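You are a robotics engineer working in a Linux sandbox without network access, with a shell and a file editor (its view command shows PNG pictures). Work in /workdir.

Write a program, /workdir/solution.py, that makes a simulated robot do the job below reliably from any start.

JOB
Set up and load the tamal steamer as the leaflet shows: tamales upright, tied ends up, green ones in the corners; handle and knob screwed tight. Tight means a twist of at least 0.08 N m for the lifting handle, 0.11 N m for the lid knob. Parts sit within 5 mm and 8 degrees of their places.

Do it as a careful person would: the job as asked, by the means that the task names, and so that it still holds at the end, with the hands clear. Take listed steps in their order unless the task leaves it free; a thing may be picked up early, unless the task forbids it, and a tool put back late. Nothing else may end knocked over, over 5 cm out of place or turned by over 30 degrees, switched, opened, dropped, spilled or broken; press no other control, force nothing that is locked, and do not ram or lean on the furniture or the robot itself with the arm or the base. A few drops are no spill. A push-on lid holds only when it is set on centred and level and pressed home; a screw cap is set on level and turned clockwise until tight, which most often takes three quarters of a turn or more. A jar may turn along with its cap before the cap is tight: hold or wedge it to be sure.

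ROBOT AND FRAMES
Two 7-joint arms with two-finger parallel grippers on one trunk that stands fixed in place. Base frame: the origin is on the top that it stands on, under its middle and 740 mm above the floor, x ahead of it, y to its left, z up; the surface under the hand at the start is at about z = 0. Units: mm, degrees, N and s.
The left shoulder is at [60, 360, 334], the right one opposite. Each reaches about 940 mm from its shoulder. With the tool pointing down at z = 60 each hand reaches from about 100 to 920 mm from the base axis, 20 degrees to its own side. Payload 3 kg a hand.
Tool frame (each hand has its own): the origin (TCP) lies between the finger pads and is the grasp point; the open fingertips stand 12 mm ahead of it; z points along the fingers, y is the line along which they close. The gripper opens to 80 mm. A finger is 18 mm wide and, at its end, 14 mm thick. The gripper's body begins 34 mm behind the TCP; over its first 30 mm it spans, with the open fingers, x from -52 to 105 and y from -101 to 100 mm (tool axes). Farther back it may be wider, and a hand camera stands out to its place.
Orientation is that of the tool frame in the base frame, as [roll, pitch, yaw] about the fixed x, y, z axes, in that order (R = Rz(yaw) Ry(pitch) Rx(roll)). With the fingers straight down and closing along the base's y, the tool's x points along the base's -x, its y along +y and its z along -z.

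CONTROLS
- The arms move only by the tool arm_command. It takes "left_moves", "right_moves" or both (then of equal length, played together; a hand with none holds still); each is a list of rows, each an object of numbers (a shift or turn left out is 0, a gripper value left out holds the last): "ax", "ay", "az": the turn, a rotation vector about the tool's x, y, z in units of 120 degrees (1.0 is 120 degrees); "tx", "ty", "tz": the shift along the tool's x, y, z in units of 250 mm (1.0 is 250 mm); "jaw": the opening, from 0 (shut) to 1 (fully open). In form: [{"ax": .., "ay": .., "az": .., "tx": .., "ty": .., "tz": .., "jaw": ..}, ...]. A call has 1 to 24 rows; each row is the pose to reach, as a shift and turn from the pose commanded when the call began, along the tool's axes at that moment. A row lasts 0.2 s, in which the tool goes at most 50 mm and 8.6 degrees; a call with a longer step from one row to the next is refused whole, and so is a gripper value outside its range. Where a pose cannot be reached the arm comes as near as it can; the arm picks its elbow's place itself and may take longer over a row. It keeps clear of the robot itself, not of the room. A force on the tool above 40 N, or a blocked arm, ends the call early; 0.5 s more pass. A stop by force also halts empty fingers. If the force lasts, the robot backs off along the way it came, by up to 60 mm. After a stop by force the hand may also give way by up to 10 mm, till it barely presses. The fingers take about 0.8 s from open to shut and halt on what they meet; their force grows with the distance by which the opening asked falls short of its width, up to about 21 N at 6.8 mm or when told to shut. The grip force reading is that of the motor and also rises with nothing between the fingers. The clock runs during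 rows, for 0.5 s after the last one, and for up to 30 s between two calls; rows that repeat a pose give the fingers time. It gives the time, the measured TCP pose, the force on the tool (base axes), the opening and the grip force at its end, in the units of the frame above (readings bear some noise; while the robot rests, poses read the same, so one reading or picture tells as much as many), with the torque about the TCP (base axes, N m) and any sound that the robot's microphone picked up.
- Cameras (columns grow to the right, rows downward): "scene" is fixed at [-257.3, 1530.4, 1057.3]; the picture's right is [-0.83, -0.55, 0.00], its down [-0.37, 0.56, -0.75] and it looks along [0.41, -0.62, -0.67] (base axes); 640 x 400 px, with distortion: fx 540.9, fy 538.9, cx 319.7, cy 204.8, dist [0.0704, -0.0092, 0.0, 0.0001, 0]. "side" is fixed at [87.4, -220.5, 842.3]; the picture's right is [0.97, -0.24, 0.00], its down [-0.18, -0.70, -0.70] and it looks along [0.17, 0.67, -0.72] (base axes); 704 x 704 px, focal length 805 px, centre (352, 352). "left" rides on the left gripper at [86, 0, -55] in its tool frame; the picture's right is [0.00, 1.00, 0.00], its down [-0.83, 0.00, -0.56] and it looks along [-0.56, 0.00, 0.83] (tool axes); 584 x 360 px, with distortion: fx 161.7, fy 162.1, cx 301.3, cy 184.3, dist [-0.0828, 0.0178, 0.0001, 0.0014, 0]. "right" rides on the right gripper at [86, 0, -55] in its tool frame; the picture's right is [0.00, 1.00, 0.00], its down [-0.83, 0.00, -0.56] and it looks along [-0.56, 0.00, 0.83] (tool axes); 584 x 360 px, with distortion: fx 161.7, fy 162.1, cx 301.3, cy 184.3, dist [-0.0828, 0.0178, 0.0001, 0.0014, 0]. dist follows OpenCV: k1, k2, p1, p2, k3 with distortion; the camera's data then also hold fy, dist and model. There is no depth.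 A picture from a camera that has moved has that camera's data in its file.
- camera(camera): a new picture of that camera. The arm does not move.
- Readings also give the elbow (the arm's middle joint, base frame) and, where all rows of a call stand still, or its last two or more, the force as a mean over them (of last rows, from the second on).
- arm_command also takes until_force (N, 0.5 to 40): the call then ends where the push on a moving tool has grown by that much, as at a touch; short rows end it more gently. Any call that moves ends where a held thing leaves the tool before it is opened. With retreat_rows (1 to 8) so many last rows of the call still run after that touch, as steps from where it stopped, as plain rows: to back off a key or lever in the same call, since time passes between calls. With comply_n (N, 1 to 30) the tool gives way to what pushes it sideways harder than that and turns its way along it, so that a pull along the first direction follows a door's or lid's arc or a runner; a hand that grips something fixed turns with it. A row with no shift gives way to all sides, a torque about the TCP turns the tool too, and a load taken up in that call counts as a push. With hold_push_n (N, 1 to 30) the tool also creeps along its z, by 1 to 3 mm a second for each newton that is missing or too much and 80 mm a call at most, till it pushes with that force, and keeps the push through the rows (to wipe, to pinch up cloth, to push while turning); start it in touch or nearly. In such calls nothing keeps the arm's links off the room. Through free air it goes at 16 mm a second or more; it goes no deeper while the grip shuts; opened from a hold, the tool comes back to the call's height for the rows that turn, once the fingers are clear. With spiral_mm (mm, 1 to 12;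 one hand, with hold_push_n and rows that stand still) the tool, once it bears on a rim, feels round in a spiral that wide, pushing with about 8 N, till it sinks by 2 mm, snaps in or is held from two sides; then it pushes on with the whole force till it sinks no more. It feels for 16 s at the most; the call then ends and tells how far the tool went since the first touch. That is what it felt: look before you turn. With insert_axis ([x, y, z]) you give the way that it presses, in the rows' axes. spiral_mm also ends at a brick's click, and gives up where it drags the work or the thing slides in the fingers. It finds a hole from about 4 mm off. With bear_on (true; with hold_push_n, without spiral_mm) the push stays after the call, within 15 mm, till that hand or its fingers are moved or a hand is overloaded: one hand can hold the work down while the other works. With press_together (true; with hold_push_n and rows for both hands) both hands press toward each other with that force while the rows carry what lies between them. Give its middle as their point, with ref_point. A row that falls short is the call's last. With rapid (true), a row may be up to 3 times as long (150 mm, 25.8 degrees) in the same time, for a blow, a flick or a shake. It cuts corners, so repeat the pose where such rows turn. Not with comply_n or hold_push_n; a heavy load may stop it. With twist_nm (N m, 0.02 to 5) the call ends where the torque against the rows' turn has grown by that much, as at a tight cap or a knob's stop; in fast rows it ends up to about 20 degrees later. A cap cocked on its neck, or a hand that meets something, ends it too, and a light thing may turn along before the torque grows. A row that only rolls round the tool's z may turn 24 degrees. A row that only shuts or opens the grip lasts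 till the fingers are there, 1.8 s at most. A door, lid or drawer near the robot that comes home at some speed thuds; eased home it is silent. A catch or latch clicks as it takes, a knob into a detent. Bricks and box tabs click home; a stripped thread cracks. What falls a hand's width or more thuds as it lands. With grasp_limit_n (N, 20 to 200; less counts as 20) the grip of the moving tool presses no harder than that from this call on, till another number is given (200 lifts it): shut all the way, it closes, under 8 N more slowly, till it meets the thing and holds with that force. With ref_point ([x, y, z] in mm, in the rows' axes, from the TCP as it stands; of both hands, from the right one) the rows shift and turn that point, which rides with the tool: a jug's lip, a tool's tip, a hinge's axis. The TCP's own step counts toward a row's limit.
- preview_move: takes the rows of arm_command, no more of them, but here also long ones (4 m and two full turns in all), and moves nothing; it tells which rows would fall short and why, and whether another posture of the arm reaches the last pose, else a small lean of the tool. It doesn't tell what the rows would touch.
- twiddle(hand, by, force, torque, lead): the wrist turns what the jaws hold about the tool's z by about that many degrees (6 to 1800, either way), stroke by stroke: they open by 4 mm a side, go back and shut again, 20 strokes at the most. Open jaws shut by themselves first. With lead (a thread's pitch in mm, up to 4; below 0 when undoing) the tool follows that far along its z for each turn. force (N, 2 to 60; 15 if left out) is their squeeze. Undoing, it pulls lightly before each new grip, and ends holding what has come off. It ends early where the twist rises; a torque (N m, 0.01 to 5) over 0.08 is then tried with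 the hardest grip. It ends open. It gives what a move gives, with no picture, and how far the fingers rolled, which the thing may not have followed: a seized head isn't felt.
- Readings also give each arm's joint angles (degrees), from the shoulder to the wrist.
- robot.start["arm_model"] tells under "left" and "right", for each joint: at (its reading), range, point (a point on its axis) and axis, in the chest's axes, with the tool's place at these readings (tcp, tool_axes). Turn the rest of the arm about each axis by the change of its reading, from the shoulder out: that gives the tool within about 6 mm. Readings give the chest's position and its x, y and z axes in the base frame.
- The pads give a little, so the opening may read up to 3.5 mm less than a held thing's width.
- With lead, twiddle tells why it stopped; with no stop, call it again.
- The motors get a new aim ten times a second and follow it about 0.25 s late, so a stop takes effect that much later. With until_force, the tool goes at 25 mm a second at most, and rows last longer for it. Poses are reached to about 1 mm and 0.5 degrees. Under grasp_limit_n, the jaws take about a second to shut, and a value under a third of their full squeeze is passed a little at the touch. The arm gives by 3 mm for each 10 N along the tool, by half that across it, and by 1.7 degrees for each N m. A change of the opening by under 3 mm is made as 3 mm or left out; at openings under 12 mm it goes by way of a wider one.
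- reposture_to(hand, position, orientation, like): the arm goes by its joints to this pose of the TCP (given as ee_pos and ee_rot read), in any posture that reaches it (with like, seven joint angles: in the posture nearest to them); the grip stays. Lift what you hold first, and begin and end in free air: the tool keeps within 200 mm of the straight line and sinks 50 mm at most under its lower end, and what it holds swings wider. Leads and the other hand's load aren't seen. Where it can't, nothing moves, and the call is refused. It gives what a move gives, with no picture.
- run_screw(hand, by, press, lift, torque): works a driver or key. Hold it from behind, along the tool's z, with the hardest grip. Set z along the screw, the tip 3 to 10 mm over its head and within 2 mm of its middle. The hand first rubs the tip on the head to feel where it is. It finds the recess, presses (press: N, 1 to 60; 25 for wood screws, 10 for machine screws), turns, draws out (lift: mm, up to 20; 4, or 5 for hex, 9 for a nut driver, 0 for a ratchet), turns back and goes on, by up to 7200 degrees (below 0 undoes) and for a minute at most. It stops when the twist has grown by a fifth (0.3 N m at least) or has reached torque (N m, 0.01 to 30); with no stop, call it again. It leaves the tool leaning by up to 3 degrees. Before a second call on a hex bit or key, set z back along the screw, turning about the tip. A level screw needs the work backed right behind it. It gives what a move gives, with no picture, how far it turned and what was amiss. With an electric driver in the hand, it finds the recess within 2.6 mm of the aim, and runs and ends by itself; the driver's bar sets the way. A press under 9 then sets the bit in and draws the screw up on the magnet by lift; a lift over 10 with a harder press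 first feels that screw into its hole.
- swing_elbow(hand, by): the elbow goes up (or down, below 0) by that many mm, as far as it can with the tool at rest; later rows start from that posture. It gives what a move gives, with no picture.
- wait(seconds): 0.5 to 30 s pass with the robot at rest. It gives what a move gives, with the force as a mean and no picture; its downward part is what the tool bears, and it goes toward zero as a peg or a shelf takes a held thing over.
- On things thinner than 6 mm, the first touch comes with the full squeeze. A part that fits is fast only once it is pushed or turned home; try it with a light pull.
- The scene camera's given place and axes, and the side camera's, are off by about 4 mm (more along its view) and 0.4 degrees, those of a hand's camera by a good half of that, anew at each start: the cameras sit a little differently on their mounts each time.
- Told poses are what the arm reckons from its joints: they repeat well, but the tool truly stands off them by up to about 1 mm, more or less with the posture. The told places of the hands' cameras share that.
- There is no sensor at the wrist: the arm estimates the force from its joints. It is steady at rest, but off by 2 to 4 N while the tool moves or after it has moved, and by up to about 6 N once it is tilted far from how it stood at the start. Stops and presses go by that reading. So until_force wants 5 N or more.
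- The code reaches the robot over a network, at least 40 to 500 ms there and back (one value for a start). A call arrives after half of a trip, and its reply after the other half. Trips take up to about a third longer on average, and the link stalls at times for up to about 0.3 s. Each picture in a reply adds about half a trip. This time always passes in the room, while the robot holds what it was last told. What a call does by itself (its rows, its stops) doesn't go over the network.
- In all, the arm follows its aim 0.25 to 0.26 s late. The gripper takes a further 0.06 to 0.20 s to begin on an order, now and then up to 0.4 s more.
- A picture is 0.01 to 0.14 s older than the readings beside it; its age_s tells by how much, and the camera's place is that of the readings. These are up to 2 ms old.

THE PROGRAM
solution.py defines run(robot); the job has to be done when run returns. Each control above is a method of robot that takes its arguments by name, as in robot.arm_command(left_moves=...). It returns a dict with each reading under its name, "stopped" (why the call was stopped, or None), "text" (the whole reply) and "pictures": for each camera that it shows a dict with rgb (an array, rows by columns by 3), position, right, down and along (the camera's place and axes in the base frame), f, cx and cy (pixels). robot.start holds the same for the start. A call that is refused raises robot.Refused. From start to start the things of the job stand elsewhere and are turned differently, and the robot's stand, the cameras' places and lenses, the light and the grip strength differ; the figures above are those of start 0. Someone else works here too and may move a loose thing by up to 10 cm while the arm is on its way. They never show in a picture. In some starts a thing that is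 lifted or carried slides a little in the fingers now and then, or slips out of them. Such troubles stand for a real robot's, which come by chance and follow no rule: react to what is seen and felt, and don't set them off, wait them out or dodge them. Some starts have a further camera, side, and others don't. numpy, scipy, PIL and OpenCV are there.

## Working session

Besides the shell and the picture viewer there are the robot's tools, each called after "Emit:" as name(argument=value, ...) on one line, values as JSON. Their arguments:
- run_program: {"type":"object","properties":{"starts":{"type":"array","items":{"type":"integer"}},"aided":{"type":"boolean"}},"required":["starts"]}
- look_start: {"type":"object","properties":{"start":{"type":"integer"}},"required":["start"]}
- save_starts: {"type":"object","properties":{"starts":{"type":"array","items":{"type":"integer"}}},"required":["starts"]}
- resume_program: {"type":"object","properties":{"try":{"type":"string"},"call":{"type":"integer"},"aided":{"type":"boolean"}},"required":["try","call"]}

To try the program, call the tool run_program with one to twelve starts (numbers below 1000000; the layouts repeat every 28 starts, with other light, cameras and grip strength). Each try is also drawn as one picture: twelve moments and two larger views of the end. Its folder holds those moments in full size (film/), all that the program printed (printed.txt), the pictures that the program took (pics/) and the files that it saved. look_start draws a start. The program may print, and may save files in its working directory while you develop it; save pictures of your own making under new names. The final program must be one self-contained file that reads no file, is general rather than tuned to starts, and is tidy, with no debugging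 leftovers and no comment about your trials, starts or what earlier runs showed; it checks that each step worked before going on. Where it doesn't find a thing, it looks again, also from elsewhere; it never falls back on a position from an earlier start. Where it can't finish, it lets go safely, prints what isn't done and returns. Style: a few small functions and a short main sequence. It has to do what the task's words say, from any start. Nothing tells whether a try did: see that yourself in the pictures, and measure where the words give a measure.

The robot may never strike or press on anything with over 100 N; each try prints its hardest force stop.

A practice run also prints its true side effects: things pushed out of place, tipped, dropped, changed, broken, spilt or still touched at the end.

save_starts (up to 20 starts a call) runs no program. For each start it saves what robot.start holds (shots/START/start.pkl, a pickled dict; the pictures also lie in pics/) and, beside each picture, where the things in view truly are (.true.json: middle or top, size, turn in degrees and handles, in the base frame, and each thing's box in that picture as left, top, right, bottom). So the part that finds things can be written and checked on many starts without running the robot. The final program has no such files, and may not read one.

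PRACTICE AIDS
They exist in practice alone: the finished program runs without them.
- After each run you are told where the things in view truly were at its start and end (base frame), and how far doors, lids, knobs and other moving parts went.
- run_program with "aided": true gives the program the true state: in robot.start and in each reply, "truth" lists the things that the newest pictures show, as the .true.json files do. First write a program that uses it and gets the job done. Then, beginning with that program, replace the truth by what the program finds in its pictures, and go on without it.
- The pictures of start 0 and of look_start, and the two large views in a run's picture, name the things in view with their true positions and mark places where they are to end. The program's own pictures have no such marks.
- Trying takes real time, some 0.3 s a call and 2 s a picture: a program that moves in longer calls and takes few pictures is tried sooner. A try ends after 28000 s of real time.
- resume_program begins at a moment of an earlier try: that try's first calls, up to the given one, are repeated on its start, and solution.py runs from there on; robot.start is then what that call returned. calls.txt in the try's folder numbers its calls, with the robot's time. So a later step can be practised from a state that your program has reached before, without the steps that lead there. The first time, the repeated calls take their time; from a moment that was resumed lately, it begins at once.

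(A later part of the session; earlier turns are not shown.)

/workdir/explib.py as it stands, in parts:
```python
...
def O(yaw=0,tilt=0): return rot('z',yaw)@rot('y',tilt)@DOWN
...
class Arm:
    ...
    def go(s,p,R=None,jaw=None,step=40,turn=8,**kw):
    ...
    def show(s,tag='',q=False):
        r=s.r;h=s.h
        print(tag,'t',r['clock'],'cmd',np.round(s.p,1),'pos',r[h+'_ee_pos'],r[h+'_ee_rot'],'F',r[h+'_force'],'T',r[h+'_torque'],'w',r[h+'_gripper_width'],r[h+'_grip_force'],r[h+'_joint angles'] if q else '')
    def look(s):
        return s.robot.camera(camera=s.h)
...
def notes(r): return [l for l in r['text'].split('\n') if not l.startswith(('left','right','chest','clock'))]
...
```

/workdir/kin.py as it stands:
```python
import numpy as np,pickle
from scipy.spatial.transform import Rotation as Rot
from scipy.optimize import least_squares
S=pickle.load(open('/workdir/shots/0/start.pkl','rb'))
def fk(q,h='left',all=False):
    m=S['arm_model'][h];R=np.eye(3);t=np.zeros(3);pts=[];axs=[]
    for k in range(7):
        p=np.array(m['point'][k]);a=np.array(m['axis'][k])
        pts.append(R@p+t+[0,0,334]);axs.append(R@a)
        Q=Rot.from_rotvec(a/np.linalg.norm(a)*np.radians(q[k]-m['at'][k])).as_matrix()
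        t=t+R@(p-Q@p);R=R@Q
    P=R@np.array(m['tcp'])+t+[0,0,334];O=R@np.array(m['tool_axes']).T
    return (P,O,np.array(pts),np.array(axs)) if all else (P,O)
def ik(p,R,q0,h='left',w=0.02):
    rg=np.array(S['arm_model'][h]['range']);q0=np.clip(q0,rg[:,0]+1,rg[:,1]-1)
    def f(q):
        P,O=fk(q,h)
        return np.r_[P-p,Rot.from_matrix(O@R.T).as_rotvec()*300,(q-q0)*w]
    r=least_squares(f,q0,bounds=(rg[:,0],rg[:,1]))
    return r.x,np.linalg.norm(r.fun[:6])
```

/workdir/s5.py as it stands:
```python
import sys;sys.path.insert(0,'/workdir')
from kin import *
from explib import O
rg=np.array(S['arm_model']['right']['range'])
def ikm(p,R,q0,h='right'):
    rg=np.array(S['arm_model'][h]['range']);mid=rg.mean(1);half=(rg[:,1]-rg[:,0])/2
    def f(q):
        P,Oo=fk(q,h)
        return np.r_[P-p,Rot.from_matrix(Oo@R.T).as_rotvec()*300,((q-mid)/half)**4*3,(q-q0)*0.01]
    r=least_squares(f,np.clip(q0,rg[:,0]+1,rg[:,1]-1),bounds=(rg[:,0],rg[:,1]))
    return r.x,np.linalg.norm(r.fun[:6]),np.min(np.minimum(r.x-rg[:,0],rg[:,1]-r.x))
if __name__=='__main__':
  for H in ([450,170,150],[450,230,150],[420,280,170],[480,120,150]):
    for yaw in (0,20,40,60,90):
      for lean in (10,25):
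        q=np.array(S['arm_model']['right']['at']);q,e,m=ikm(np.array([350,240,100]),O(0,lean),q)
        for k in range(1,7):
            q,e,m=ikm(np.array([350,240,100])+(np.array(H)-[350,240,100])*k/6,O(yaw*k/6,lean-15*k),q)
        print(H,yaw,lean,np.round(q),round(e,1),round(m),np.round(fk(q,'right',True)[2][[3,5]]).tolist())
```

```bash
cd /workdir && cat > s6.py <<'E'
from s5 import *
q00=np.array([0,-10,0,140,0,50,0.])
for P,w,l in (([270,400,30],-7,40),([235,187,30],-14,40),([330,126,30],6,40),([463,348,30],-19,40),([260,341,30],20,40),([420,160,30],4,40),([250,390,30],35,20)):
    q,e,m=ikm(np.array(P),O(w,l),q00,'left');print('pick',P,np.round(q),round(e,1),round(m),np.round(fk(q,'left',True)[2][[3,5]]).tolist())
for H in ([400,160,100],[450,200,100],[500,220,100],[550,200,100],[420,280,100],[480,300,100]):
    for yaw in (-90,-60,-30,0,30,60,90):
        q,e,m=ikm(np.array([400,240,100]),O(0,40),q00,'left')
        for k in range(1,7):
            q,e,m=ikm(np.array([400,240,100])+(np.array(H)-[400,240,100])*k/6,O(yaw*k/6,40-15*k),q,'left')
        print(H,yaw,np.round(q),round(e,1),round(m),np.round(fk(q,'left',True)[2][[3,5]]).tolist())
E
python3 s6.py
```

```text
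pick [270, 400, 30] [-11.  14.   4. 160. -14.  46.  -0.] 0.0 14 [[217.0, 384.0, 620.0], [335.0, 391.0, 245.0]]
pick [235, 187, 30] [ 25.  17.  11. 156.  15.  46.   8.] 0.0 18 [[206.0, 276.0, 614.0], [302.0, 183.0, 245.0]]
pick [330, 126, 30] [ 17.  25.  14. 140.  22.  51.  18.] 0.0 34 [[252.0, 282.0, 587.0], [396.0, 160.0, 242.0]]
pick [463, 348, 30] [  5.  31.   0. 125. -10.  63.  -6.] 0.0 49 [[292.0, 340.0, 562.0], [522.0, 318.0, 245.0]]
pick [260, 341, 30] [ 17.  14. -16. 162.  24.  45.  -3.] 0.0 12 [[213.0, 337.0, 621.0], [323.0, 359.0, 245.0]]
pick [420, 160, 30] [ 12.  31.  10. 126.  13.  60.  16.] 0.0 48 [[285.0, 297.0, 562.0], [486.0, 189.0, 243.0]]
pick [250, 390, 30] [ 84.  37. -71. 171.  78.  51. -31.] 0.1 3 [[160.0, 159.0, 571.0], [277.0, 353.0, 250.0]]
[400, 160, 100] -90 [   9.    8.    8.  155.   91.   46. -157.] 0.0 19 [[181.0, 329.0, 636.0], [365.0, 267.0, 295.0]]
[400, 160, 100] -60 [-62.  56.  65. 170.  -0. -33. -78.] 15.9 0 [[257.0, 573.0, 483.0], [253.0, 276.0, 227.0]]
[400, 160, 100] -30 [ 49.   6. -18. 171.  -0. -33.   3.] 87.4 0 [[153.0, 290.0, 639.0], [247.0, 248.0, 261.0]]
[400, 160, 100] 0 [ -65.   72.   75.  168. -150.   86.  114.] 0.1 5 [[264.0, 604.0, 409.0], [264.0, 241.0, 260.0]]
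[400, 160, 100] 30 [138.  66. -61. 158.  59.  11.  56.] 0.0 16 [[-118.0, 102.0, 426.0], [199.0, 128.0, 195.0]]
[400, 160, 100] 60 [135.  70. -70. 147.  36.  43.  89.] 0.0 27 [[-103.0, 89.0, 414.0], [244.0, 65.0, 231.0]]
[400, 160, 100] 90 [124.  76. -74. 132.  37.  72. 103.] 0.0 16 [[-51.0, 57.0, 386.0], [314.0, 14.0, 248.0]]
[450, 200, 100] -90 [   2.   12.    6.  148.   81.   49. -154.] 0.0 26 [[205.0, 345.0, 626.0], [411.0, 308.0, 293.0]]
[450, 200, 100] -60 [-64.  51.  58. 164. -18. -28. -65.] 0.1 5 [[244.0, 573.0, 500.0], [290.0, 318.0, 204.0]]
[450, 200, 100] -30 [-51.  28.  62. 166.  -0. -33. -32.] 74.2 0 [[231.0, 455.0, 596.0], [292.0, 288.0, 245.0]]
[450, 200, 100] 0 [ -73.   71.   74.  163. -152.   75.  108.] 0.1 11 [[223.0, 631.0, 417.0], [309.0, 284.0, 253.0]]
[450, 200, 100] 30 [122.  64. -56. 152.  79.   2.  29.] 0.0 22 [[-41.0, 65.0, 431.0], [248.0, 133.0, 174.0]]
[450, 200, 100] 60 [125.  70. -69. 147.  37.  35.  82.] 0.0 27 [[-52.0, 63.0, 411.0], [291.0, 100.0, 224.0]]
[450, 200, 100] 90 [115.  76. -73. 131.  35.  66.  99.] 0.0 20 [[-2.0, 44.0, 388.0], [363.0, 50.0, 244.0]]
[500, 220, 100] -90 [  -7.   17.   12.  140.   73.   49. -149.] 0.0 34 [[232.0, 365.0, 612.0], [455.0, 330.0, 291.0]]
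[500, 220, 100] -60 [  18.   12.   -7.  147.  113.   40. -154.] 0.0 27 [[204.0, 324.0, 625.0], [413.0, 294.0, 294.0]]
[500, 220, 100] -30 [-52.  37.  58. 159.  -0. -33. -42.] 56.1 0 [[254.0, 494.0, 560.0], [332.0, 297.0, 229.0]]
[500, 220, 100] 0 [ -75.   71.   73.  156. -152.   68.  103.] 0.1 12 [[218.0, 635.0, 413.0], [354.0, 306.0, 249.0]]
[500, 220, 100] 30 [100.  53. -49. 147.  74. -13.  20.] 0.1 20 [[73.0, 69.0, 481.0], [301.0, 141.0, 170.0]]
[500, 220, 100] 60 [114.  71. -68. 142.  36.  31.  79.] 0.0 28 [[4.0, 47.0, 409.0], [341.0, 116.0, 220.0]]
[500, 220, 100] 90 [106.  76. -72. 126.  33.  62.  97.] 0.0 22 [[49.0, 38.0, 387.0], [413.0, 69.0, 242.0]]
[550, 200, 100] -90 [ -21.   25.   28.  132.   66.   43. -142.] 0.0 42 [[260.0, 394.0, 590.0], [496.0, 314.0, 286.0]]
[550, 200, 100] -60 [  14.   18.   -1.  138.  111.   37. -150.] 0.0 36 [[231.0, 320.0, 609.0], [457.0, 273.0, 291.0]]
[550, 200, 100] -30 [-37.  37.  49. 150.  -0. -33. -36.] 43.8 0 [[284.0, 453.0, 553.0], [375.0, 274.0, 216.0]]
[550, 200, 100] 0 [ 82.  45. -55. 150.  -0. -33.  50.] 28.9 0 [[161.0, 113.0, 522.0], [361.0, 243.0, 211.0]]
[550, 200, 100] 30 [103.  66. -57. 137.  78.   0.  19.] 0.0 33 [[61.0, 46.0, 422.0], [352.0, 119.0, 169.0]]
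[550, 200, 100] 60 [106.  71. -68. 133.  31.  32.  81.] 0.0 28 [[48.0, 41.0, 405.0], [391.0, 98.0, 222.0]]
[550, 200, 100] 90 [ 98.  77. -72. 115.  30.  65.  99.] 0.0 20 [[96.0, 39.0, 381.0], [463.0, 50.0, 243.0]]
[420, 280, 100] -90 [  -3.    9.   -2.  153.   71.   54. -157.] 0.0 21 [[189.0, 369.0, 634.0], [386.0, 386.0, 295.0]]
[420, 280, 100] -60 [   2.    3.   -1.  161.  107.   44. -161.] 0.0 13 [[160.0, 358.0, 645.0], [342.0, 357.0, 297.0]]
[420, 280, 100] -30 [-86.  49.  69. 174.  -0. -33. -67.] 56.4 0 [[156.0, 612.0, 518.0], [250.0, 351.0, 240.0]]
[420, 280, 100] 0 [ -96.   66.   71.  171. -161.   62.  103.] 0.1 3 [[108.0, 665.0, 441.0], [274.0, 366.0, 248.0]]
[420, 280, 100] 30 [-73. -48. 126. 170.  34. -24.  62.] 0.1 4 [[46.0, 85.0, 509.0], [221.0, 255.0, 201.0]]
[420, 280, 100] 60 [-53. -72. 115. 158.  53.  28.  70.] 0.0 16 [[-69.0, 67.0, 401.0], [259.0, 167.0, 210.0]]
[420, 280, 100] 90 [-61. -75. 108. 145.  40.  57.  93.] 0.0 24 [[-21.0, 49.0, 392.0], [332.0, 124.0, 236.0]]
[480, 300, 100] -90 [  -9.   15.    1.  143.   66.   56. -153.] 0.0 31 [[220.0, 382.0, 618.0], [440.0, 408.0, 293.0]]
[480, 300, 100] -60 [   0.   10.   -3.  152.  101.   44. -156.] 0.0 22 [[194.0, 363.0, 632.0], [395.0, 375.0, 294.0]]
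[480, 300, 100] -30 [-78.  50.  65. 165.  -0. -33. -65.] 36.7 0 [[189.0, 603.0, 510.0], [300.0, 354.0, 227.0]]
[480, 300, 100] 0 [ -93.   70.   71.  161. -158.   57.   96.] 0.1 6 [[120.0, 670.0, 416.0], [328.0, 387.0, 241.0]]
[480, 300, 100] 30 [ 92.  49. -56. 163.  24. -27.  60.] 0.1 6 [[117.0, 87.0, 505.0], [280.0, 272.0, 199.0]]
[480, 300, 100] 60 [112.  70. -65. 151.  48.  21.  66.] 0.0 23 [[14.0, 46.0, 411.0], [320.0, 183.0, 206.0]]
[480, 300, 100] 90 [106.  74. -71. 138.  36.  52.  92.] 0.0 25 [[49.0, 40.0, 396.0], [392.0, 143.0, 235.0]]
```

```bash
cd /workdir && cat explib.py > solution.py && cat >> solution.py <<'E'
def tams(r,n): return sorted([t for t in r['truth'] if n in t['name']],key=lambda t:t['centre'][1])
def top(r,tag=''):
    t=max([t for t in r['truth'] if 'tamal' in t['name'] and 'pot' not in t['name']],key=lambda t:t['centre'][2]);print('   TOP',tag,t['centre'],t['yaw'],t['tilt'],t['foot_top_z']);return np.array(t['centre'],float)
def frame(t,h):
    w=t['yaw']+90;u=np.array([np.cos(np.radians(w)),np.sin(np.radians(w)),0]);c=np.array(t['centre'],float)
    g=c+u*(h-49);g[2]=31;return g,w
def soft(a,j,F):
    o=[]
    while j>3:
        a.go(a.p,jaw=j);o.append((j,a.r['left_gripper_width'],a.r['left_grip_force']))
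        if a.r['left_grip_force']>F: break
        j-=3.1
    print('  soft',np.round(o,1).tolist())
def run(robot):
    a=Arm(robot);b=Arm(robot,'right')
    b.go([500,-150,320])
    a.go([400,230,200],O(0))
    r=a.look();G=tams(r,'banana');C=tams(r,'corn')
    for h in (66,76,86,96,104):
        g,w=frame(G[1],h);a.go(g+[0,0,40],O(w),jaw=46);a.go(g);print('h',h);soft(a,36 if h<80 else 27,3);a.go(g,jaw=46);a.go(g+[0,0,40])
    g,w=frame(G[0],89);R=O(w,40)
    a.go(g-R[:,2]*60,R,jaw=40);a.look();a.go(g,step=20);a.show('at',True);a.look()
    soft(a,24,8);a.look()
    a.go(g+[0,0,30]);top(a.look(),'lift')
    S=np.array([400,170,14+89+25.])
    a.go((g+S)/2+[0,0,50],O(w,0));top(a.look(),'40')
    a.go(S,O(-90,-50));a.show('up',True);top(a.look(),'up');robot.camera(camera='side')
    a.go(S-[0,0,27],step=3,until_force=6);a.show('dn');top(a.look(),'dn')
    a.go(a.p,jaw=40);c=top(a.look(),'open')
    a.go([c[0],c[1],14+92],O(-90));top(a.look(),'turned');soft(a,24,6)
    a.go(a.p+[0,0,60]);top(a.look(),'lift2');a.go(a.p+[50,0,0],O(0));top(a.look(),'carry');a.go(a.p-[50,0,60]);a.go(a.p,jaw=40);a.go(a.p+[0,0,60]);top(a.look())
E
```

```text
(no output)
```

Emit:
run_program(starts=[0], aided=true)

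```text
start 0: the program ran to its end; ended at 84 s after 72 calls; force stops 0; side effects: none; picture: runs/014_start0/film.png
truly, at the start (base frame, mm): tamal steamer pot middle [358.0, 552.0, 49.0], turned -101.0 degrees; steaming rack middle [178.0, 944.0, 25.0], turned -111.0 degrees; silver divider middle [340.0, 734.0, 33.0], turned 0.0 degrees; red divider middle [340.0, 802.0, 33.0], turned 0.0 degrees; silver divider middle [340.0, 700.0, 33.0], turned 0.0 degrees; red divider middle [340.0, 768.0, 33.0], turned 0.0 degrees; banana-leaf tamal middle [378.0, 365.0, 28.0], turned -93.0 degrees; banana-leaf tamal middle [379.0, 300.0, 28.0], turned -88.0 degrees; banana-leaf tamal middle [380.0, 227.0, 28.0], turned -91.0 degrees; banana-leaf tamal middle [380.0, 161.0, 28.0], turned -86.0 degrees; corn-husk tamal middle [243.0, 369.0, 28.0], turned -87.0 degrees; corn-husk tamal middle [244.0, 295.0, 28.0], turned -92.0 degrees; corn-husk tamal middle [245.0, 228.0, 28.0], turned -89.0 degrees; corn-husk tamal middle [245.0, 153.0, 28.0], turned -94.0 degrees; domed steamer lid middle [491.0, 951.0, 34.0], turned -107.0 degrees; lifting handle middle [195.0, 780.0, 39.0], turned -90.0 degrees
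truly, at the end (base frame, mm): tamal steamer pot middle [358.0, 552.0, 49.0], turned -101.0 degrees; steaming rack middle [178.0, 944.0, 25.0], turned -111.0 degrees; silver divider middle [340.0, 734.0, 33.0], turned 0.0 degrees; red divider middle [340.0, 802.0, 33.0], turned 0.0 degrees; silver divider middle [340.0, 700.0, 33.0], turned 0.0 degrees; red divider middle [340.0, 768.0, 33.0], turned 0.0 degrees; banana-leaf tamal middle [378.0, 365.0, 28.0], turned -93.0 degrees; banana-leaf tamal middle [379.0, 300.0, 28.0], turned -88.0 degrees; banana-leaf tamal middle [379.0, 227.0, 28.0], turned -91.0 degrees; banana-leaf tamal middle [399.0, 168.0, 63.0], turned -90.0 degrees; corn-husk tamal middle [243.0, 369.0, 28.0], turned -87.0 degrees; corn-husk tamal middle [244.0, 295.0, 28.0], turned -92.0 degrees; corn-husk tamal middle [244.0, 228.0, 28.0], turned -89.0 degrees; corn-husk tamal middle [245.0, 153.0, 28.0], turned -94.0 degrees; domed steamer lid middle [491.0, 951.0, 34.0], turned -107.0 degrees; lifting handle middle [195.0, 780.0, 39.0], turned -90.0 degrees
h 66
  soft [[36.0, 36.0, 0.1], [32.9, 32.3, 3.3]]
h 76
  soft [[36.0, 36.4, 0.0], [32.9, 33.3, 0.0], [29.8, 29.2, 0.1], [26.7, 28.2, 3.5]]
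h 86
  soft [[27.0, 27.2, 0.1], [23.9, 24.1, 0.1], [20.8, 20.4, 4.4]]
h 96
  soft [[27.0, 27.5, 0.1], [23.9, 24.5, 0.1], [20.8, 21.4, 2.3], [17.7, 20.4, 8.5]]
h 104
  soft [[27.0, 27.5, 0.0], [23.9, 24.5, 0.1], [20.8, 21.4, 2.1], [17.7, 20.4, 8.6]]
at t 51.6 cmd [419.9 163.8  31. ] pos [419.8, 164.0, 31.7] [179.9, -40.2, -176.1] F [1.3, 0.6, -0.8] T [-0.02, 0.31, -0.19] w 40.5 0.1 [-7.6, 34.5, 28.5, 126.6, 0.6, 59.5, 25.2]
STOP stopped in row 1 (left hand): the held thing left the tool; the commanded pose is now the 
  soft [[24.0, 24.5, 0.0], [20.9, 19.0, 16.0]]
   TOP lift [380.0, 161.0, 58.0] -86.0 89 [43.0, 73.0]
   TOP 40 [381.0, 165.0, 102.0] -86.0 49 [59.0, 144.0]
up t 61.7 cmd [400. 170. 128.] pos [400.0, 170.0, 128.4] [179.9, 50.3, 89.8] F [2.9, 1.8, -1.8] T [-0.4, 0.28, -0.46] w 18.4 15.7 [-3.1, 1.7, 18.1, 156.9, 86.0, 47.6, -151.7]
   TOP up [400.0, 167.0, 89.0] 180.0 1 [39.0, 138.0]
STOP stopped in row 9 (left hand): the force on the tool changed by as much as was asked; the c
dn t 65.1 cmd [400.  169.5 102.8] pos [400.0, 169.5, 102.8] [180.0, 50.2, 90.0] F [1.9, 2.9, 1.8] T [-0.08, 0.36, -0.56] w 18.4 14.9 
   TOP dn [400.0, 167.0, 63.0] -180.0 0 [14.0, 112.0]
   TOP open [399.0, 167.0, 63.0] 180.0 0 [14.0, 112.0]
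   TOP turned [399.0, 167.0, 63.0] 180.0 0 [14.0, 112.0]
  soft [[24.0, 24.5, 0.2], [20.9, 20.4, 0.5], [17.8, 19.4, 3.9], [14.7, 18.7, 12.6]]
   TOP lift2 [398.0, 166.0, 123.0] -180.0 0 [74.0, 172.0]
   TOP carry [450.0, 167.0, 123.0] -90.0 0 [74.0, 172.0]
   TOP  [399.0, 168.0, 63.0] -90.0 0 [14.0, 112.0]
```

```bash
cd /workdir && cat explib.py > solution.py && cat >> solution.py <<'E'
def tams(r,n): return sorted([t for t in r['truth'] if n in t['name']],key=lambda t:t['centre'][1])
def top(r,tag=''):
    t=max([t for t in r['truth'] if 'tamal' in t['name'] and 'pot' not in t['name']],key=lambda t:t['centre'][2]);return t['centre'],t['tilt']
def frame(t,h):
    w=t['yaw']+90;u=np.array([np.cos(np.radians(w)),np.sin(np.radians(w)),0]);c=np.array(t['centre'],float)
    g=c+u*(h-49);g[2]=31;return g,w
def run(robot):
    a=Arm(robot);b=Arm(robot,'right')
    b.go([500,-150,320])
    a.go([400,500,330]);a.go([400,230,250],O(0))
    for k in range(3):
      for ask in (19.5,18.5,17.5):
        r=a.look();G=tams(r,'banana')
        g,w=frame(G[k],89);R=O(w,40)
        a.go(g-R[:,2]*60,R,jaw=36);a.go(g,step=20)
        a.go(a.p,jaw=ask);o=[a.r['left_gripper_width'],a.r['left_grip_force']]
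        if a.r['stopped']: print(notes(a.r))
        a.go(g+[0,0,30],step=15);t=top(a.look());r=robot.wait(seconds=2);t2=top(a.look())
        print(k,ask,o,r['left_gripper_width'],r['left_grip_force'],r['left_force'],t,t2[1])
        a.go(g,step=15);a.go(g,jaw=36);a.go(g-R[:,2]*60+[0,0,40])
E
```

```text
(no output)
```

Emit:
run_program(starts=[0,3], aided=true)

```text
start 0: the program ran to its end; ended at 119 s after 102 calls; force stops 0; side effects: none; picture: runs/015_start0/film.png
truly, at the start (base frame, mm): tamal steamer pot middle [358.0, 552.0, 49.0], turned -101.0 degrees; steaming rack middle [178.0, 944.0, 25.0], turned -111.0 degrees; silver divider middle [340.0, 734.0, 33.0], turned 0.0 degrees; red divider middle [340.0, 802.0, 33.0], turned 0.0 degrees; silver divider middle [340.0, 700.0, 33.0], turned 0.0 degrees; red divider middle [340.0, 768.0, 33.0], turned 0.0 degrees; banana-leaf tamal middle [378.0, 365.0, 28.0], turned -93.0 degrees; banana-leaf tamal middle [379.0, 300.0, 28.0], turned -88.0 degrees; banana-leaf tamal middle [380.0, 227.0, 28.0], turned -91.0 degrees; banana-leaf tamal middle [380.0, 161.0, 28.0], turned -86.0 degrees; corn-husk tamal middle [243.0, 369.0, 28.0], turned -87.0 degrees; corn-husk tamal middle [244.0, 295.0, 28.0], turned -92.0 degrees; corn-husk tamal middle [245.0, 228.0, 28.0], turned -89.0 degrees; corn-husk tamal middle [245.0, 153.0, 28.0], turned -94.0 degrees; domed steamer lid middle [491.0, 951.0, 34.0], turned -107.0 degrees; lifting handle middle [195.0, 780.0, 39.0], turned -90.0 degrees
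truly, at the end (base frame, mm): tamal steamer pot middle [358.0, 552.0, 49.0], turned -101.0 degrees; steaming rack middle [178.0, 944.0, 25.0], turned -111.0 degrees; silver divider middle [340.0, 734.0, 33.0], turned 0.0 degrees; red divider middle [340.0, 802.0, 33.0], turned 0.0 degrees; silver divider middle [340.0, 700.0, 33.0], turned 0.0 degrees; red divider middle [340.0, 768.0, 33.0], turned 0.0 degrees; banana-leaf tamal middle [378.0, 365.0, 28.0], turned -93.0 degrees; banana-leaf tamal middle [378.0, 299.0, 28.0], turned -88.0 degrees; banana-leaf tamal middle [379.0, 227.0, 28.0], turned -91.0 degrees; banana-leaf tamal middle [378.0, 160.0, 28.0], turned -86.0 degrees; corn-husk tamal middle [243.0, 369.0, 28.0], turned -87.0 degrees; corn-husk tamal middle [244.0, 295.0, 28.0], turned -92.0 degrees; corn-husk tamal middle [244.0, 228.0, 28.0], turned -89.0 degrees; corn-husk tamal middle [245.0, 153.0, 28.0], turned -94.0 degrees; domed steamer lid middle [491.0, 951.0, 34.0], turned -107.0 degrees; lifting handle middle [195.0, 780.0, 39.0], turned -90.0 degrees
0 19.5 [21.1, 3.6] 21.1 2.9 [2.0, -1.1, 0.0] ([380.0, 161.0, 56.0], 87) 72
0 18.5 [20.7, 6.1] 20.7 6.5 [1.9, -0.1, -0.8] ([378.0, 161.0, 58.0], 90) 90
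0 17.5 [20.4, 9.8] 20.4 9.1 [3.2, 0.3, -1.9] ([379.0, 160.0, 59.0], 90) 90
STOP stopped in row 2 (left hand): the held thing left the tool; the commanded pose is now the 
1 19.5 [21.1, 3.4] 19.4 0.1 [-0.1, 0.1, -0.5] ([378.0, 365.0, 28.0], 90) 90
1 18.5 [20.7, 6.4] 20.4 6.2 [2.3, 0.3, -0.7] ([379.0, 227.0, 59.0], 90) 90
1 17.5 [20.4, 7.9] 20.4 8.5 [0.9, 1.7, -1.1] ([379.0, 227.0, 58.0], 90) 90
2 19.5 [21.1, 3.3] 21.1 3.3 [1.3, -1.0, -1.1] ([382.0, 300.0, 42.0], 71) 71
2 18.5 [20.7, 5.9] 20.7 6.1 [0.8, 0.6, -0.7] ([379.0, 299.0, 58.0], 90) 90
2 17.5 [20.4, 8.8] 20.4 9.0 [3.4, 1.1, -1.8] ([378.0, 300.0, 58.0], 90) 90

start 3: the program ran to its end; ended at 103 s after 102 calls; force stops 0; side effects: ts leaf3 broken; picture: runs/015_start3/film.png
truly, at the start (base frame, mm): tamal steamer pot middle [356.0, 555.0, 49.0], turned -88.0 degrees; steaming rack middle [220.0, 939.0, 25.0], turned -105.0 degrees; silver divider middle [340.0, 734.0, 33.0], turned 0.0 degrees; red divider middle [340.0, 802.0, 33.0], turned 0.0 degrees; silver divider middle [340.0, 700.0, 33.0], turned 0.0 degrees; red divider middle [340.0, 768.0, 33.0], turned 0.0 degrees; banana-leaf tamal middle [409.0, 369.0, 28.0], turned -95.0 degrees; banana-leaf tamal middle [407.0, 304.0, 28.0], turned -90.0 degrees; banana-leaf tamal middle [405.0, 231.0, 28.0], turned -93.0 degrees; banana-leaf tamal middle [403.0, 165.0, 28.0], turned -88.0 degrees; corn-husk tamal middle [274.0, 378.0, 28.0], turned -89.0 degrees; corn-husk tamal middle [272.0, 304.0, 28.0], turned -94.0 degrees; corn-husk tamal middle [270.0, 237.0, 28.0], turned -91.0 degrees; corn-husk tamal middle [268.0, 163.0, 28.0], turned -96.0 degrees; domed steamer lid middle [449.0, 933.0, 34.0], turned -95.0 degrees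; lifting handle middle [195.0, 780.0, 39.0], turned -90.0 degrees
truly, at the end (base frame, mm): tamal steamer pot middle [356.0, 555.0, 49.0], turned -88.0 degrees; steaming rack middle [220.0, 939.0, 25.0], turned -105.0 degrees; silver divider middle [340.0, 734.0, 33.0], turned 0.0 degrees; red divider middle [340.0, 802.0, 33.0], turned 0.0 degrees; silver divider middle [340.0, 700.0, 33.0], turned 0.0 degrees; red divider middle [340.0, 768.0, 33.0], turned 0.0 degrees; banana-leaf tamal middle [409.0, 369.0, 28.0], turned -95.0 degrees; banana-leaf tamal middle [407.0, 304.0, 28.0], turned -90.0 degrees; banana-leaf tamal middle [405.0, 231.0, 28.0], turned -92.0 degrees; banana-leaf tamal middle [397.0, 163.0, 28.0], turned -87.0 degrees; corn-husk tamal middle [274.0, 378.0, 28.0], turned -89.0 degrees; corn-husk tamal middle [272.0, 304.0, 28.0], turned -94.0 degrees; corn-husk tamal middle [270.0, 237.0, 28.0], turned -91.0 degrees; corn-husk tamal middle [268.0, 163.0, 28.0], turned -96.0 degrees; domed steamer lid middle [449.0, 933.0, 34.0], turned -95.0 degrees; lifting handle middle [195.0, 780.0, 39.0], turned -90.0 degrees
STOP stopped in row 2 (left hand): the held thing left the tool; the commanded pose is now the 
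0 19.5 [20.1, 15.2] 19.1 0.1 [0.9, 0.1, -1.2] ([409.0, 369.0, 28.0], 90) 90
0 18.5 [18.3, 1.1] 18.3 1.0 [0.6, -0.4, -1.2] ([403.0, 162.0, 41.0], 73) 73
0 17.5 [17.9, 2.7] 17.9 2.9 [0.2, -0.6, -0.7] ([397.0, 163.0, 57.0], 88) 71
1 19.5 [20.6, 5.3] 20.6 5.4 [0.4, 0.4, 0.3] ([407.0, 231.0, 43.0], 71) 71
1 18.5 [19.9, 11.5] 19.9 11.2 [0.6, -0.4, -1.4] ([405.0, 231.0, 58.0], 90) 90
1 17.5 [18.6, 16.7] 18.9 8.2 [1.0, 1.4, -1.2] ([404.0, 231.0, 58.0], 90) 90
2 19.5 [20.4, 7.8] 20.4 7.8 [0.9, -0.6, -1.5] ([407.0, 304.0, 58.0], 90) 90
2 18.5 [19.4, 7.1] 19.4 6.7 [0.6, -0.8, -1.6] ([407.0, 304.0, 58.0], 90) 90
2 17.5 [18.9, 13.3] 18.9 10.8 [0.8, -0.3, -1.1] ([407.0, 304.0, 58.0], 90) 90
```

```bash
cd /workdir && cat explib.py > solution.py && cat >> solution.py <<'E'
def tams(r,n): return sorted([t for t in r['truth'] if n in t['name']],key=lambda t:t['centre'][1])
def frame(t,h):
    w=t['yaw']+90;u=np.array([np.cos(np.radians(w)),np.sin(np.radians(w)),0]);c=np.array(t['centre'],float)
    g=c+u*(h-49);g[2]=31;return g,w
def series(robot,top,F,d):
    o=[];j=top
    while j>top-8:
        robot.arm_command(left_moves=[dict(jaw=(top+5)/80)])
        r=robot.arm_command(left_moves=[dict(jaw=j/80)]);r2=robot.wait(seconds=1)
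        o.append('%.1f:%.1f/%.1f,%.1f/%.1f%s'%(j,r['left_gripper_width'],r['left_grip_force'],r2['left_gripper_width'],r2['left_grip_force'],' STOP' if r['stopped'] else ''))
        if r['left_grip_force']>F: break
        j-=d
    print('  ',' '.join(o))
def run(robot):
    a=Arm(robot);b=Arm(robot,'right')
    b.go([500,-150,320])
    a.go([400,500,330]);a.go([400,230,250],O(0))
    G=tams(a.look(),'banana')
    for k,h in ((0,90),(1,42),(2,90)):
        g,w=frame(G[k],h);a.go(g+[0,0,40],O(w),jaw=46);a.go(g)
        series(robot,22 if h>80 else 36.5,8,0.7);a.go(g,jaw=46);a.go(g+[0,0,40])
    r=robot.arm_command(left_moves=[dict(jaw=0)]);print('shut',r['left_gripper_width'],r['left_grip_force'])
E
```

```text
(no output)
```

Emit:
run_program(starts=[3,5,11,14], aided=true)

```text
start 3: the program ran to its end; ended at 72 s after 59 calls; force stops 0; side effects: ts leaf2 broken; ts leaf3 broken; picture: runs/016_start3/film.png
truly, at the start (base frame, mm): tamal steamer pot middle [356.0, 555.0, 49.0], turned -88.0 degrees; steaming rack middle [220.0, 939.0, 25.0], turned -105.0 degrees; silver divider middle [340.0, 734.0, 33.0], turned 0.0 degrees; red divider middle [340.0, 802.0, 33.0], turned 0.0 degrees; silver divider middle [340.0, 700.0, 33.0], turned 0.0 degrees; red divider middle [340.0, 768.0, 33.0], turned 0.0 degrees; banana-leaf tamal middle [409.0, 369.0, 28.0], turned -95.0 degrees; banana-leaf tamal middle [407.0, 304.0, 28.0], turned -90.0 degrees; banana-leaf tamal middle [405.0, 231.0, 28.0], turned -93.0 degrees; banana-leaf tamal middle [403.0, 165.0, 28.0], turned -88.0 degrees; corn-husk tamal middle [274.0, 378.0, 28.0], turned -89.0 degrees; corn-husk tamal middle [272.0, 304.0, 28.0], turned -94.0 degrees; corn-husk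 tamal middle [270.0, 237.0, 28.0], turned -91.0 degrees; corn-husk tamal middle [268.0, 163.0, 28.0], turned -96.0 degrees; domed steamer lid middle [449.0, 933.0, 34.0], turned -95.0 degrees; lifting handle middle [195.0, 780.0, 39.0], turned -90.0 degrees
truly, at the end (base frame, mm): tamal steamer pot middle [356.0, 555.0, 49.0], turned -88.0 degrees; steaming rack middle [220.0, 939.0, 25.0], turned -105.0 degrees; silver divider middle [340.0, 734.0, 33.0], turned 0.0 degrees; red divider middle [340.0, 802.0, 33.0], turned 0.0 degrees; silver divider middle [340.0, 700.0, 33.0], turned 0.0 degrees; red divider middle [340.0, 768.0, 33.0], turned 0.0 degrees; banana-leaf tamal middle [409.0, 369.0, 28.0], turned -95.0 degrees; banana-leaf tamal middle [407.0, 304.0, 28.0], turned -89.0 degrees; banana-leaf tamal middle [405.0, 231.0, 28.0], turned -93.0 degrees; banana-leaf tamal middle [403.0, 165.0, 28.0], turned -88.0 degrees; corn-husk tamal middle [274.0, 378.0, 28.0], turned -89.0 degrees; corn-husk tamal middle [272.0, 304.0, 28.0], turned -94.0 degrees; corn-husk tamal middle [270.0, 237.0, 28.0], turned -91.0 degrees; corn-husk tamal middle [268.0, 163.0, 28.0], turned -96.0 degrees; domed steamer lid middle [449.0, 933.0, 34.0], turned -95.0 degrees; lifting handle middle [195.0, 780.0, 39.0], turned -90.0 degrees
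   22.0:22.0/0.3,22.0/0.0 21.3:21.4/1.5,21.4/1.6 20.6:21.2/2.7,21.2/2.8 19.9:16.5/23.2,19.6/0.0 STOP
   36.5:36.6/0.0,36.6/0.0 35.8:35.8/0.2,35.8/1.1 35.1:35.2/1.8,35.2/1.3 34.4:34.9/2.7,34.9/2.9 33.7:29.1/19.4,33.8/0.0 STOP
   22.0:21.9/0.6,21.9/0.0 21.3:21.4/1.8,21.4/2.0 20.6:21.1/2.7,21.1/2.6 19.9:20.4/6.9,20.4/6.5 19.2:20.1/9.5,20.1/9.4
shut 0.0 29.2

start 5: the program ran to its end; ended at 96 s after 77 calls; force stops 0; side effects: none; picture: runs/016_start5/film.png
truly, at the start (base frame, mm): tamal steamer pot middle [340.0, 562.0, 49.0], turned -87.0 degrees; steaming rack middle [239.0, 919.0, 25.0], turned -101.0 degrees; silver divider middle [340.0, 734.0, 33.0], turned 0.0 degrees; red divider middle [340.0, 802.0, 33.0], turned 0.0 degrees; silver divider middle [340.0, 700.0, 33.0], turned 0.0 degrees; red divider middle [340.0, 768.0, 33.0], turned 0.0 degrees; banana-leaf tamal middle [393.0, 348.0, 28.0], turned -108.0 degrees; banana-leaf tamal middle [377.0, 284.0, 28.0], turned -103.0 degrees; banana-leaf tamal middle [358.0, 214.0, 28.0], turned -106.0 degrees; banana-leaf tamal middle [341.0, 150.0, 28.0], turned -101.0 degrees; corn-husk tamal middle [264.0, 387.0, 28.0], turned -102.0 degrees; corn-husk tamal middle [245.0, 315.0, 28.0], turned -107.0 degrees; corn-husk tamal middle [228.0, 250.0, 28.0], turned -104.0 degrees; corn-husk tamal middle [209.0, 178.0, 28.0], turned -109.0 degrees; domed steamer lid middle [466.0, 969.0, 34.0], turned -110.0 degrees; lifting handle middle [195.0, 780.0, 39.0], turned -90.0 degrees
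truly, at the end (base frame, mm): tamal steamer pot middle [340.0, 562.0, 49.0], turned -87.0 degrees; steaming rack middle [239.0, 919.0, 25.0], turned -101.0 degrees; silver divider middle [340.0, 734.0, 33.0], turned 0.0 degrees; red divider middle [340.0, 802.0, 33.0], turned 0.0 degrees; silver divider middle [340.0, 700.0, 33.0], turned 0.0 degrees; red divider middle [340.0, 768.0, 33.0], turned 0.0 degrees; banana-leaf tamal middle [393.0, 348.0, 28.0], turned -108.0 degrees; banana-leaf tamal middle [377.0, 284.0, 28.0], turned -103.0 degrees; banana-leaf tamal middle [358.0, 214.0, 28.0], turned -106.0 degrees; banana-leaf tamal middle [341.0, 150.0, 28.0], turned -101.0 degrees; corn-husk tamal middle [264.0, 387.0, 28.0], turned -102.0 degrees; corn-husk tamal middle [245.0, 315.0, 28.0], turned -107.0 degrees; corn-husk tamal middle [228.0, 250.0, 28.0], turned -104.0 degrees; corn-husk tamal middle [209.0, 178.0, 28.0], turned -109.0 degrees; domed steamer lid middle [466.0, 969.0, 34.0], turned -110.0 degrees; lifting handle middle [195.0, 780.0, 39.0], turned -90.0 degrees
   22.0:22.0/0.1,22.0/0.0 21.3:21.6/1.3,21.6/1.2 20.6:21.2/2.2,21.2/2.2 19.9:20.8/4.0,20.8/3.9 19.2:20.8/4.6,20.8/4.5 18.5:20.8/6.2,20.4/6.6 17.8:20.4/9.2,20.0/9.0
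   36.5:36.0/0.1,36.0/0.0 35.8:36.4/0.1,36.4/0.0 35.1:34.4/3.9,34.4/4.2 34.4:35.2/1.8,35.2/2.6 33.7:34.4/3.6,34.4/3.8 33.0:34.4/4.5,34.4/4.6 32.3:34.4/5.0,34.4/4.8 31.6:34.0/6.5,34.0/7.1 30.9:33.6/9.6,33.6/9.2
   22.0:22.0/0.6,22.0/0.9 21.3:21.6/1.4,21.6/1.7 20.6:21.2/2.1,21.2/2.2 19.9:20.8/9.6,20.4/2.4
shut 0.0 19.1

start 11: the program ran to its end; ended at 59 s after 47 calls; force stops 0; side effects: ts leaf1 broken; picture: runs/016_start11/film.png
truly, at the start (base frame, mm): tamal steamer pot middle [351.0, 567.0, 49.0], turned -87.0 degrees; steaming rack middle [228.0, 933.0, 25.0], turned -109.0 degrees; silver divider middle [340.0, 734.0, 33.0], turned 0.0 degrees; red divider middle [340.0, 802.0, 33.0], turned 0.0 degrees; silver divider middle [340.0, 700.0, 33.0], turned 0.0 degrees; red divider middle [340.0, 768.0, 33.0], turned 0.0 degrees; banana-leaf tamal middle [404.0, 348.0, 28.0], turned -90.0 degrees; banana-leaf tamal middle [408.0, 282.0, 28.0], turned -85.0 degrees; banana-leaf tamal middle [412.0, 209.0, 28.0], turned -88.0 degrees; banana-leaf tamal middle [416.0, 144.0, 28.0], turned -83.0 degrees; corn-husk tamal middle [269.0, 345.0, 28.0], turned -84.0 degrees; corn-husk tamal middle [273.0, 271.0, 28.0], turned -89.0 degrees; corn-husk tamal middle [277.0, 204.0, 28.0], turned -86.0 degrees; corn-husk tamal middle [281.0, 129.0, 28.0], turned -91.0 degrees; domed steamer lid middle [572.0, 861.0, 34.0], turned -91.0 degrees; lifting handle middle [195.0, 780.0, 39.0], turned -90.0 degrees
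truly, at the end (base frame, mm): tamal steamer pot middle [351.0, 567.0, 49.0], turned -87.0 degrees; steaming rack middle [228.0, 933.0, 25.0], turned -109.0 degrees; silver divider middle [340.0, 734.0, 33.0], turned 0.0 degrees; red divider middle [340.0, 802.0, 33.0], turned 0.0 degrees; silver divider middle [340.0, 700.0, 33.0], turned 0.0 degrees; red divider middle [340.0, 768.0, 33.0], turned 0.0 degrees; banana-leaf tamal middle [404.0, 348.0, 28.0], turned -90.0 degrees; banana-leaf tamal middle [408.0, 282.0, 28.0], turned -86.0 degrees; banana-leaf tamal middle [412.0, 208.0, 28.0], turned -88.0 degrees; banana-leaf tamal middle [416.0, 144.0, 28.0], turned -84.0 degrees; corn-husk tamal middle [269.0, 345.0, 28.0], turned -84.0 degrees; corn-husk tamal middle [273.0, 271.0, 28.0], turned -89.0 degrees; corn-husk tamal middle [277.0, 204.0, 28.0], turned -86.0 degrees; corn-husk tamal middle [281.0, 129.0, 28.0], turned -91.0 degrees; domed steamer lid middle [572.0, 861.0, 34.0], turned -91.0 degrees; lifting handle middle [195.0, 780.0, 39.0], turned -90.0 degrees
   22.0:22.0/0.1,22.0/0.0 21.3:21.6/1.2,21.6/1.2 20.6:20.2/23.0,18.6/20.1
   36.5:36.6/0.2,36.6/0.2 35.8:35.9/0.8,36.0/0.5 35.1:35.6/1.1,35.5/1.6 34.4:31.2/17.1,34.3/0.2 STOP
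   22.0:22.4/0.1,22.3/0.1 21.3:20.9/5.5,20.9/5.5 20.6:18.2/19.4,17.8/17.9 STOP
shut 0.0 18.2

start 14: the program ran to its end; ended at 84 s after 68 calls; force stops 0; side effects: none; picture: runs/016_start14/film.png
truly, at the start (base frame, mm): tamal steamer pot middle [307.0, 540.0, 49.0], turned -89.0 degrees; steaming rack middle [187.0, 937.0, 25.0], turned -74.0 degrees; silver divider middle [340.0, 734.0, 33.0], turned 0.0 degrees; red divider middle [340.0, 802.0, 33.0], turned 0.0 degrees; silver divider middle [340.0, 700.0, 33.0], turned 0.0 degrees; red divider middle [340.0, 768.0, 33.0], turned 0.0 degrees; banana-leaf tamal middle [394.0, 359.0, 28.0], turned -93.0 degrees; banana-leaf tamal middle [395.0, 293.0, 28.0], turned -88.0 degrees; banana-leaf tamal middle [395.0, 221.0, 28.0], turned -91.0 degrees; banana-leaf tamal middle [396.0, 155.0, 28.0], turned -86.0 degrees; corn-husk tamal middle [259.0, 363.0, 28.0], turned -87.0 degrees; corn-husk tamal middle [260.0, 289.0, 28.0], turned -92.0 degrees; corn-husk tamal middle [260.0, 221.0, 28.0], turned -89.0 degrees; corn-husk tamal middle [261.0, 147.0, 28.0], turned -94.0 degrees; domed steamer lid middle [476.0, 940.0, 34.0], turned -92.0 degrees; lifting handle middle [195.0, 780.0, 39.0], turned -90.0 degrees
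truly, at the end (base frame, mm): tamal steamer pot middle [307.0, 540.0, 49.0], turned -89.0 degrees; steaming rack middle [187.0, 937.0, 25.0], turned -74.0 degrees; silver divider middle [340.0, 734.0, 33.0], turned 0.0 degrees; red divider middle [340.0, 802.0, 33.0], turned 0.0 degrees; silver divider middle [340.0, 700.0, 33.0], turned 0.0 degrees; red divider middle [340.0, 768.0, 33.0], turned 0.0 degrees; banana-leaf tamal middle [394.0, 359.0, 28.0], turned -93.0 degrees; banana-leaf tamal middle [395.0, 293.0, 28.0], turned -88.0 degrees; banana-leaf tamal middle [396.0, 221.0, 28.0], turned -91.0 degrees; banana-leaf tamal middle [395.0, 155.0, 28.0], turned -86.0 degrees; corn-husk tamal middle [259.0, 363.0, 28.0], turned -87.0 degrees; corn-husk tamal middle [260.0, 289.0, 28.0], turned -92.0 degrees; corn-husk tamal middle [260.0, 221.0, 28.0], turned -89.0 degrees; corn-husk tamal middle [261.0, 147.0, 28.0], turned -94.0 degrees; domed steamer lid middle [476.0, 940.0, 34.0], turned -92.0 degrees; lifting handle middle [195.0, 780.0, 39.0], turned -90.0 degrees
   22.0:22.1/0.2,22.1/0.2 21.3:21.4/1.9,21.4/1.8 20.6:21.2/2.5,21.2/2.8 19.9:19.9/1.2,20.4/2.4 STOP 19.2:20.2/3.0,20.2/3.0 18.5:19.7/5.1,19.7/5.4 17.8:19.5/5.9,19.5/6.3 17.1:19.3/8.6,19.3/8.9
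   36.5:36.3/0.1,36.3/0.1 35.8:35.7/1.3,35.9/2.2 35.1:35.5/1.7,35.5/1.6 34.4:35.3/1.9,35.3/2.1 33.7:30.9/22.8,34.0/0.1 STOP
   22.0:22.1/0.1,22.1/0.1 21.3:21.4/1.2,21.4/1.5 20.6:21.2/2.4,21.2/2.7 19.9:20.6/12.3,20.8/3.9
shut 0.0 25.4
```

```bash
cd /workdir && cat explib.py > solution.py && cat >> solution.py <<'E'
def tams(r,n): return sorted([t for t in r['truth'] if n in t['name']],key=lambda t:t['centre'][1])
def frame(t,h):
    w=t['yaw']+90;u=np.array([np.cos(np.radians(w)),np.sin(np.radians(w)),0]);c=np.array(t['centre'],float)
    g=c+u*(h-49);g[2]=31;return g,w
def series(robot,top,j,n):
    o=[]
    for k in range(n):
        robot.arm_command(left_moves=[dict(jaw=top/80)])
        r=robot.arm_command(left_moves=[dict(jaw=j/80)]);r2=robot.wait(seconds=1.5)
        o.append('%.1f/%.1f,%.1f/%.1f%s'%(r['left_gripper_width'],r['left_grip_force'],r2['left_gripper_width'],r2['left_grip_force'],' STOP' if r['stopped'] else ''))
    print('  ',top,j,' '.join(o))
def run(robot):
    a=Arm(robot);b=Arm(robot,'right')
    b.go([500,-150,320])
    a.go([400,500,330]);a.go([400,230,250],O(0))
    G=tams(a.look(),'banana')
    for k,h,j in ((0,90,18.5),(1,90,17.7),(2,90,17),(0,42,32.5),(1,42,32),(2,42,31.3)):
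        g,w=frame(G[k],h);a.go(g+[0,0,40],O(w),jaw=46);a.go(g)
        series(robot,34 if h>80 else 48,j,4);a.go(g,jaw=46);a.go(g+[0,0,40])
E
```

```text
(no output)
```

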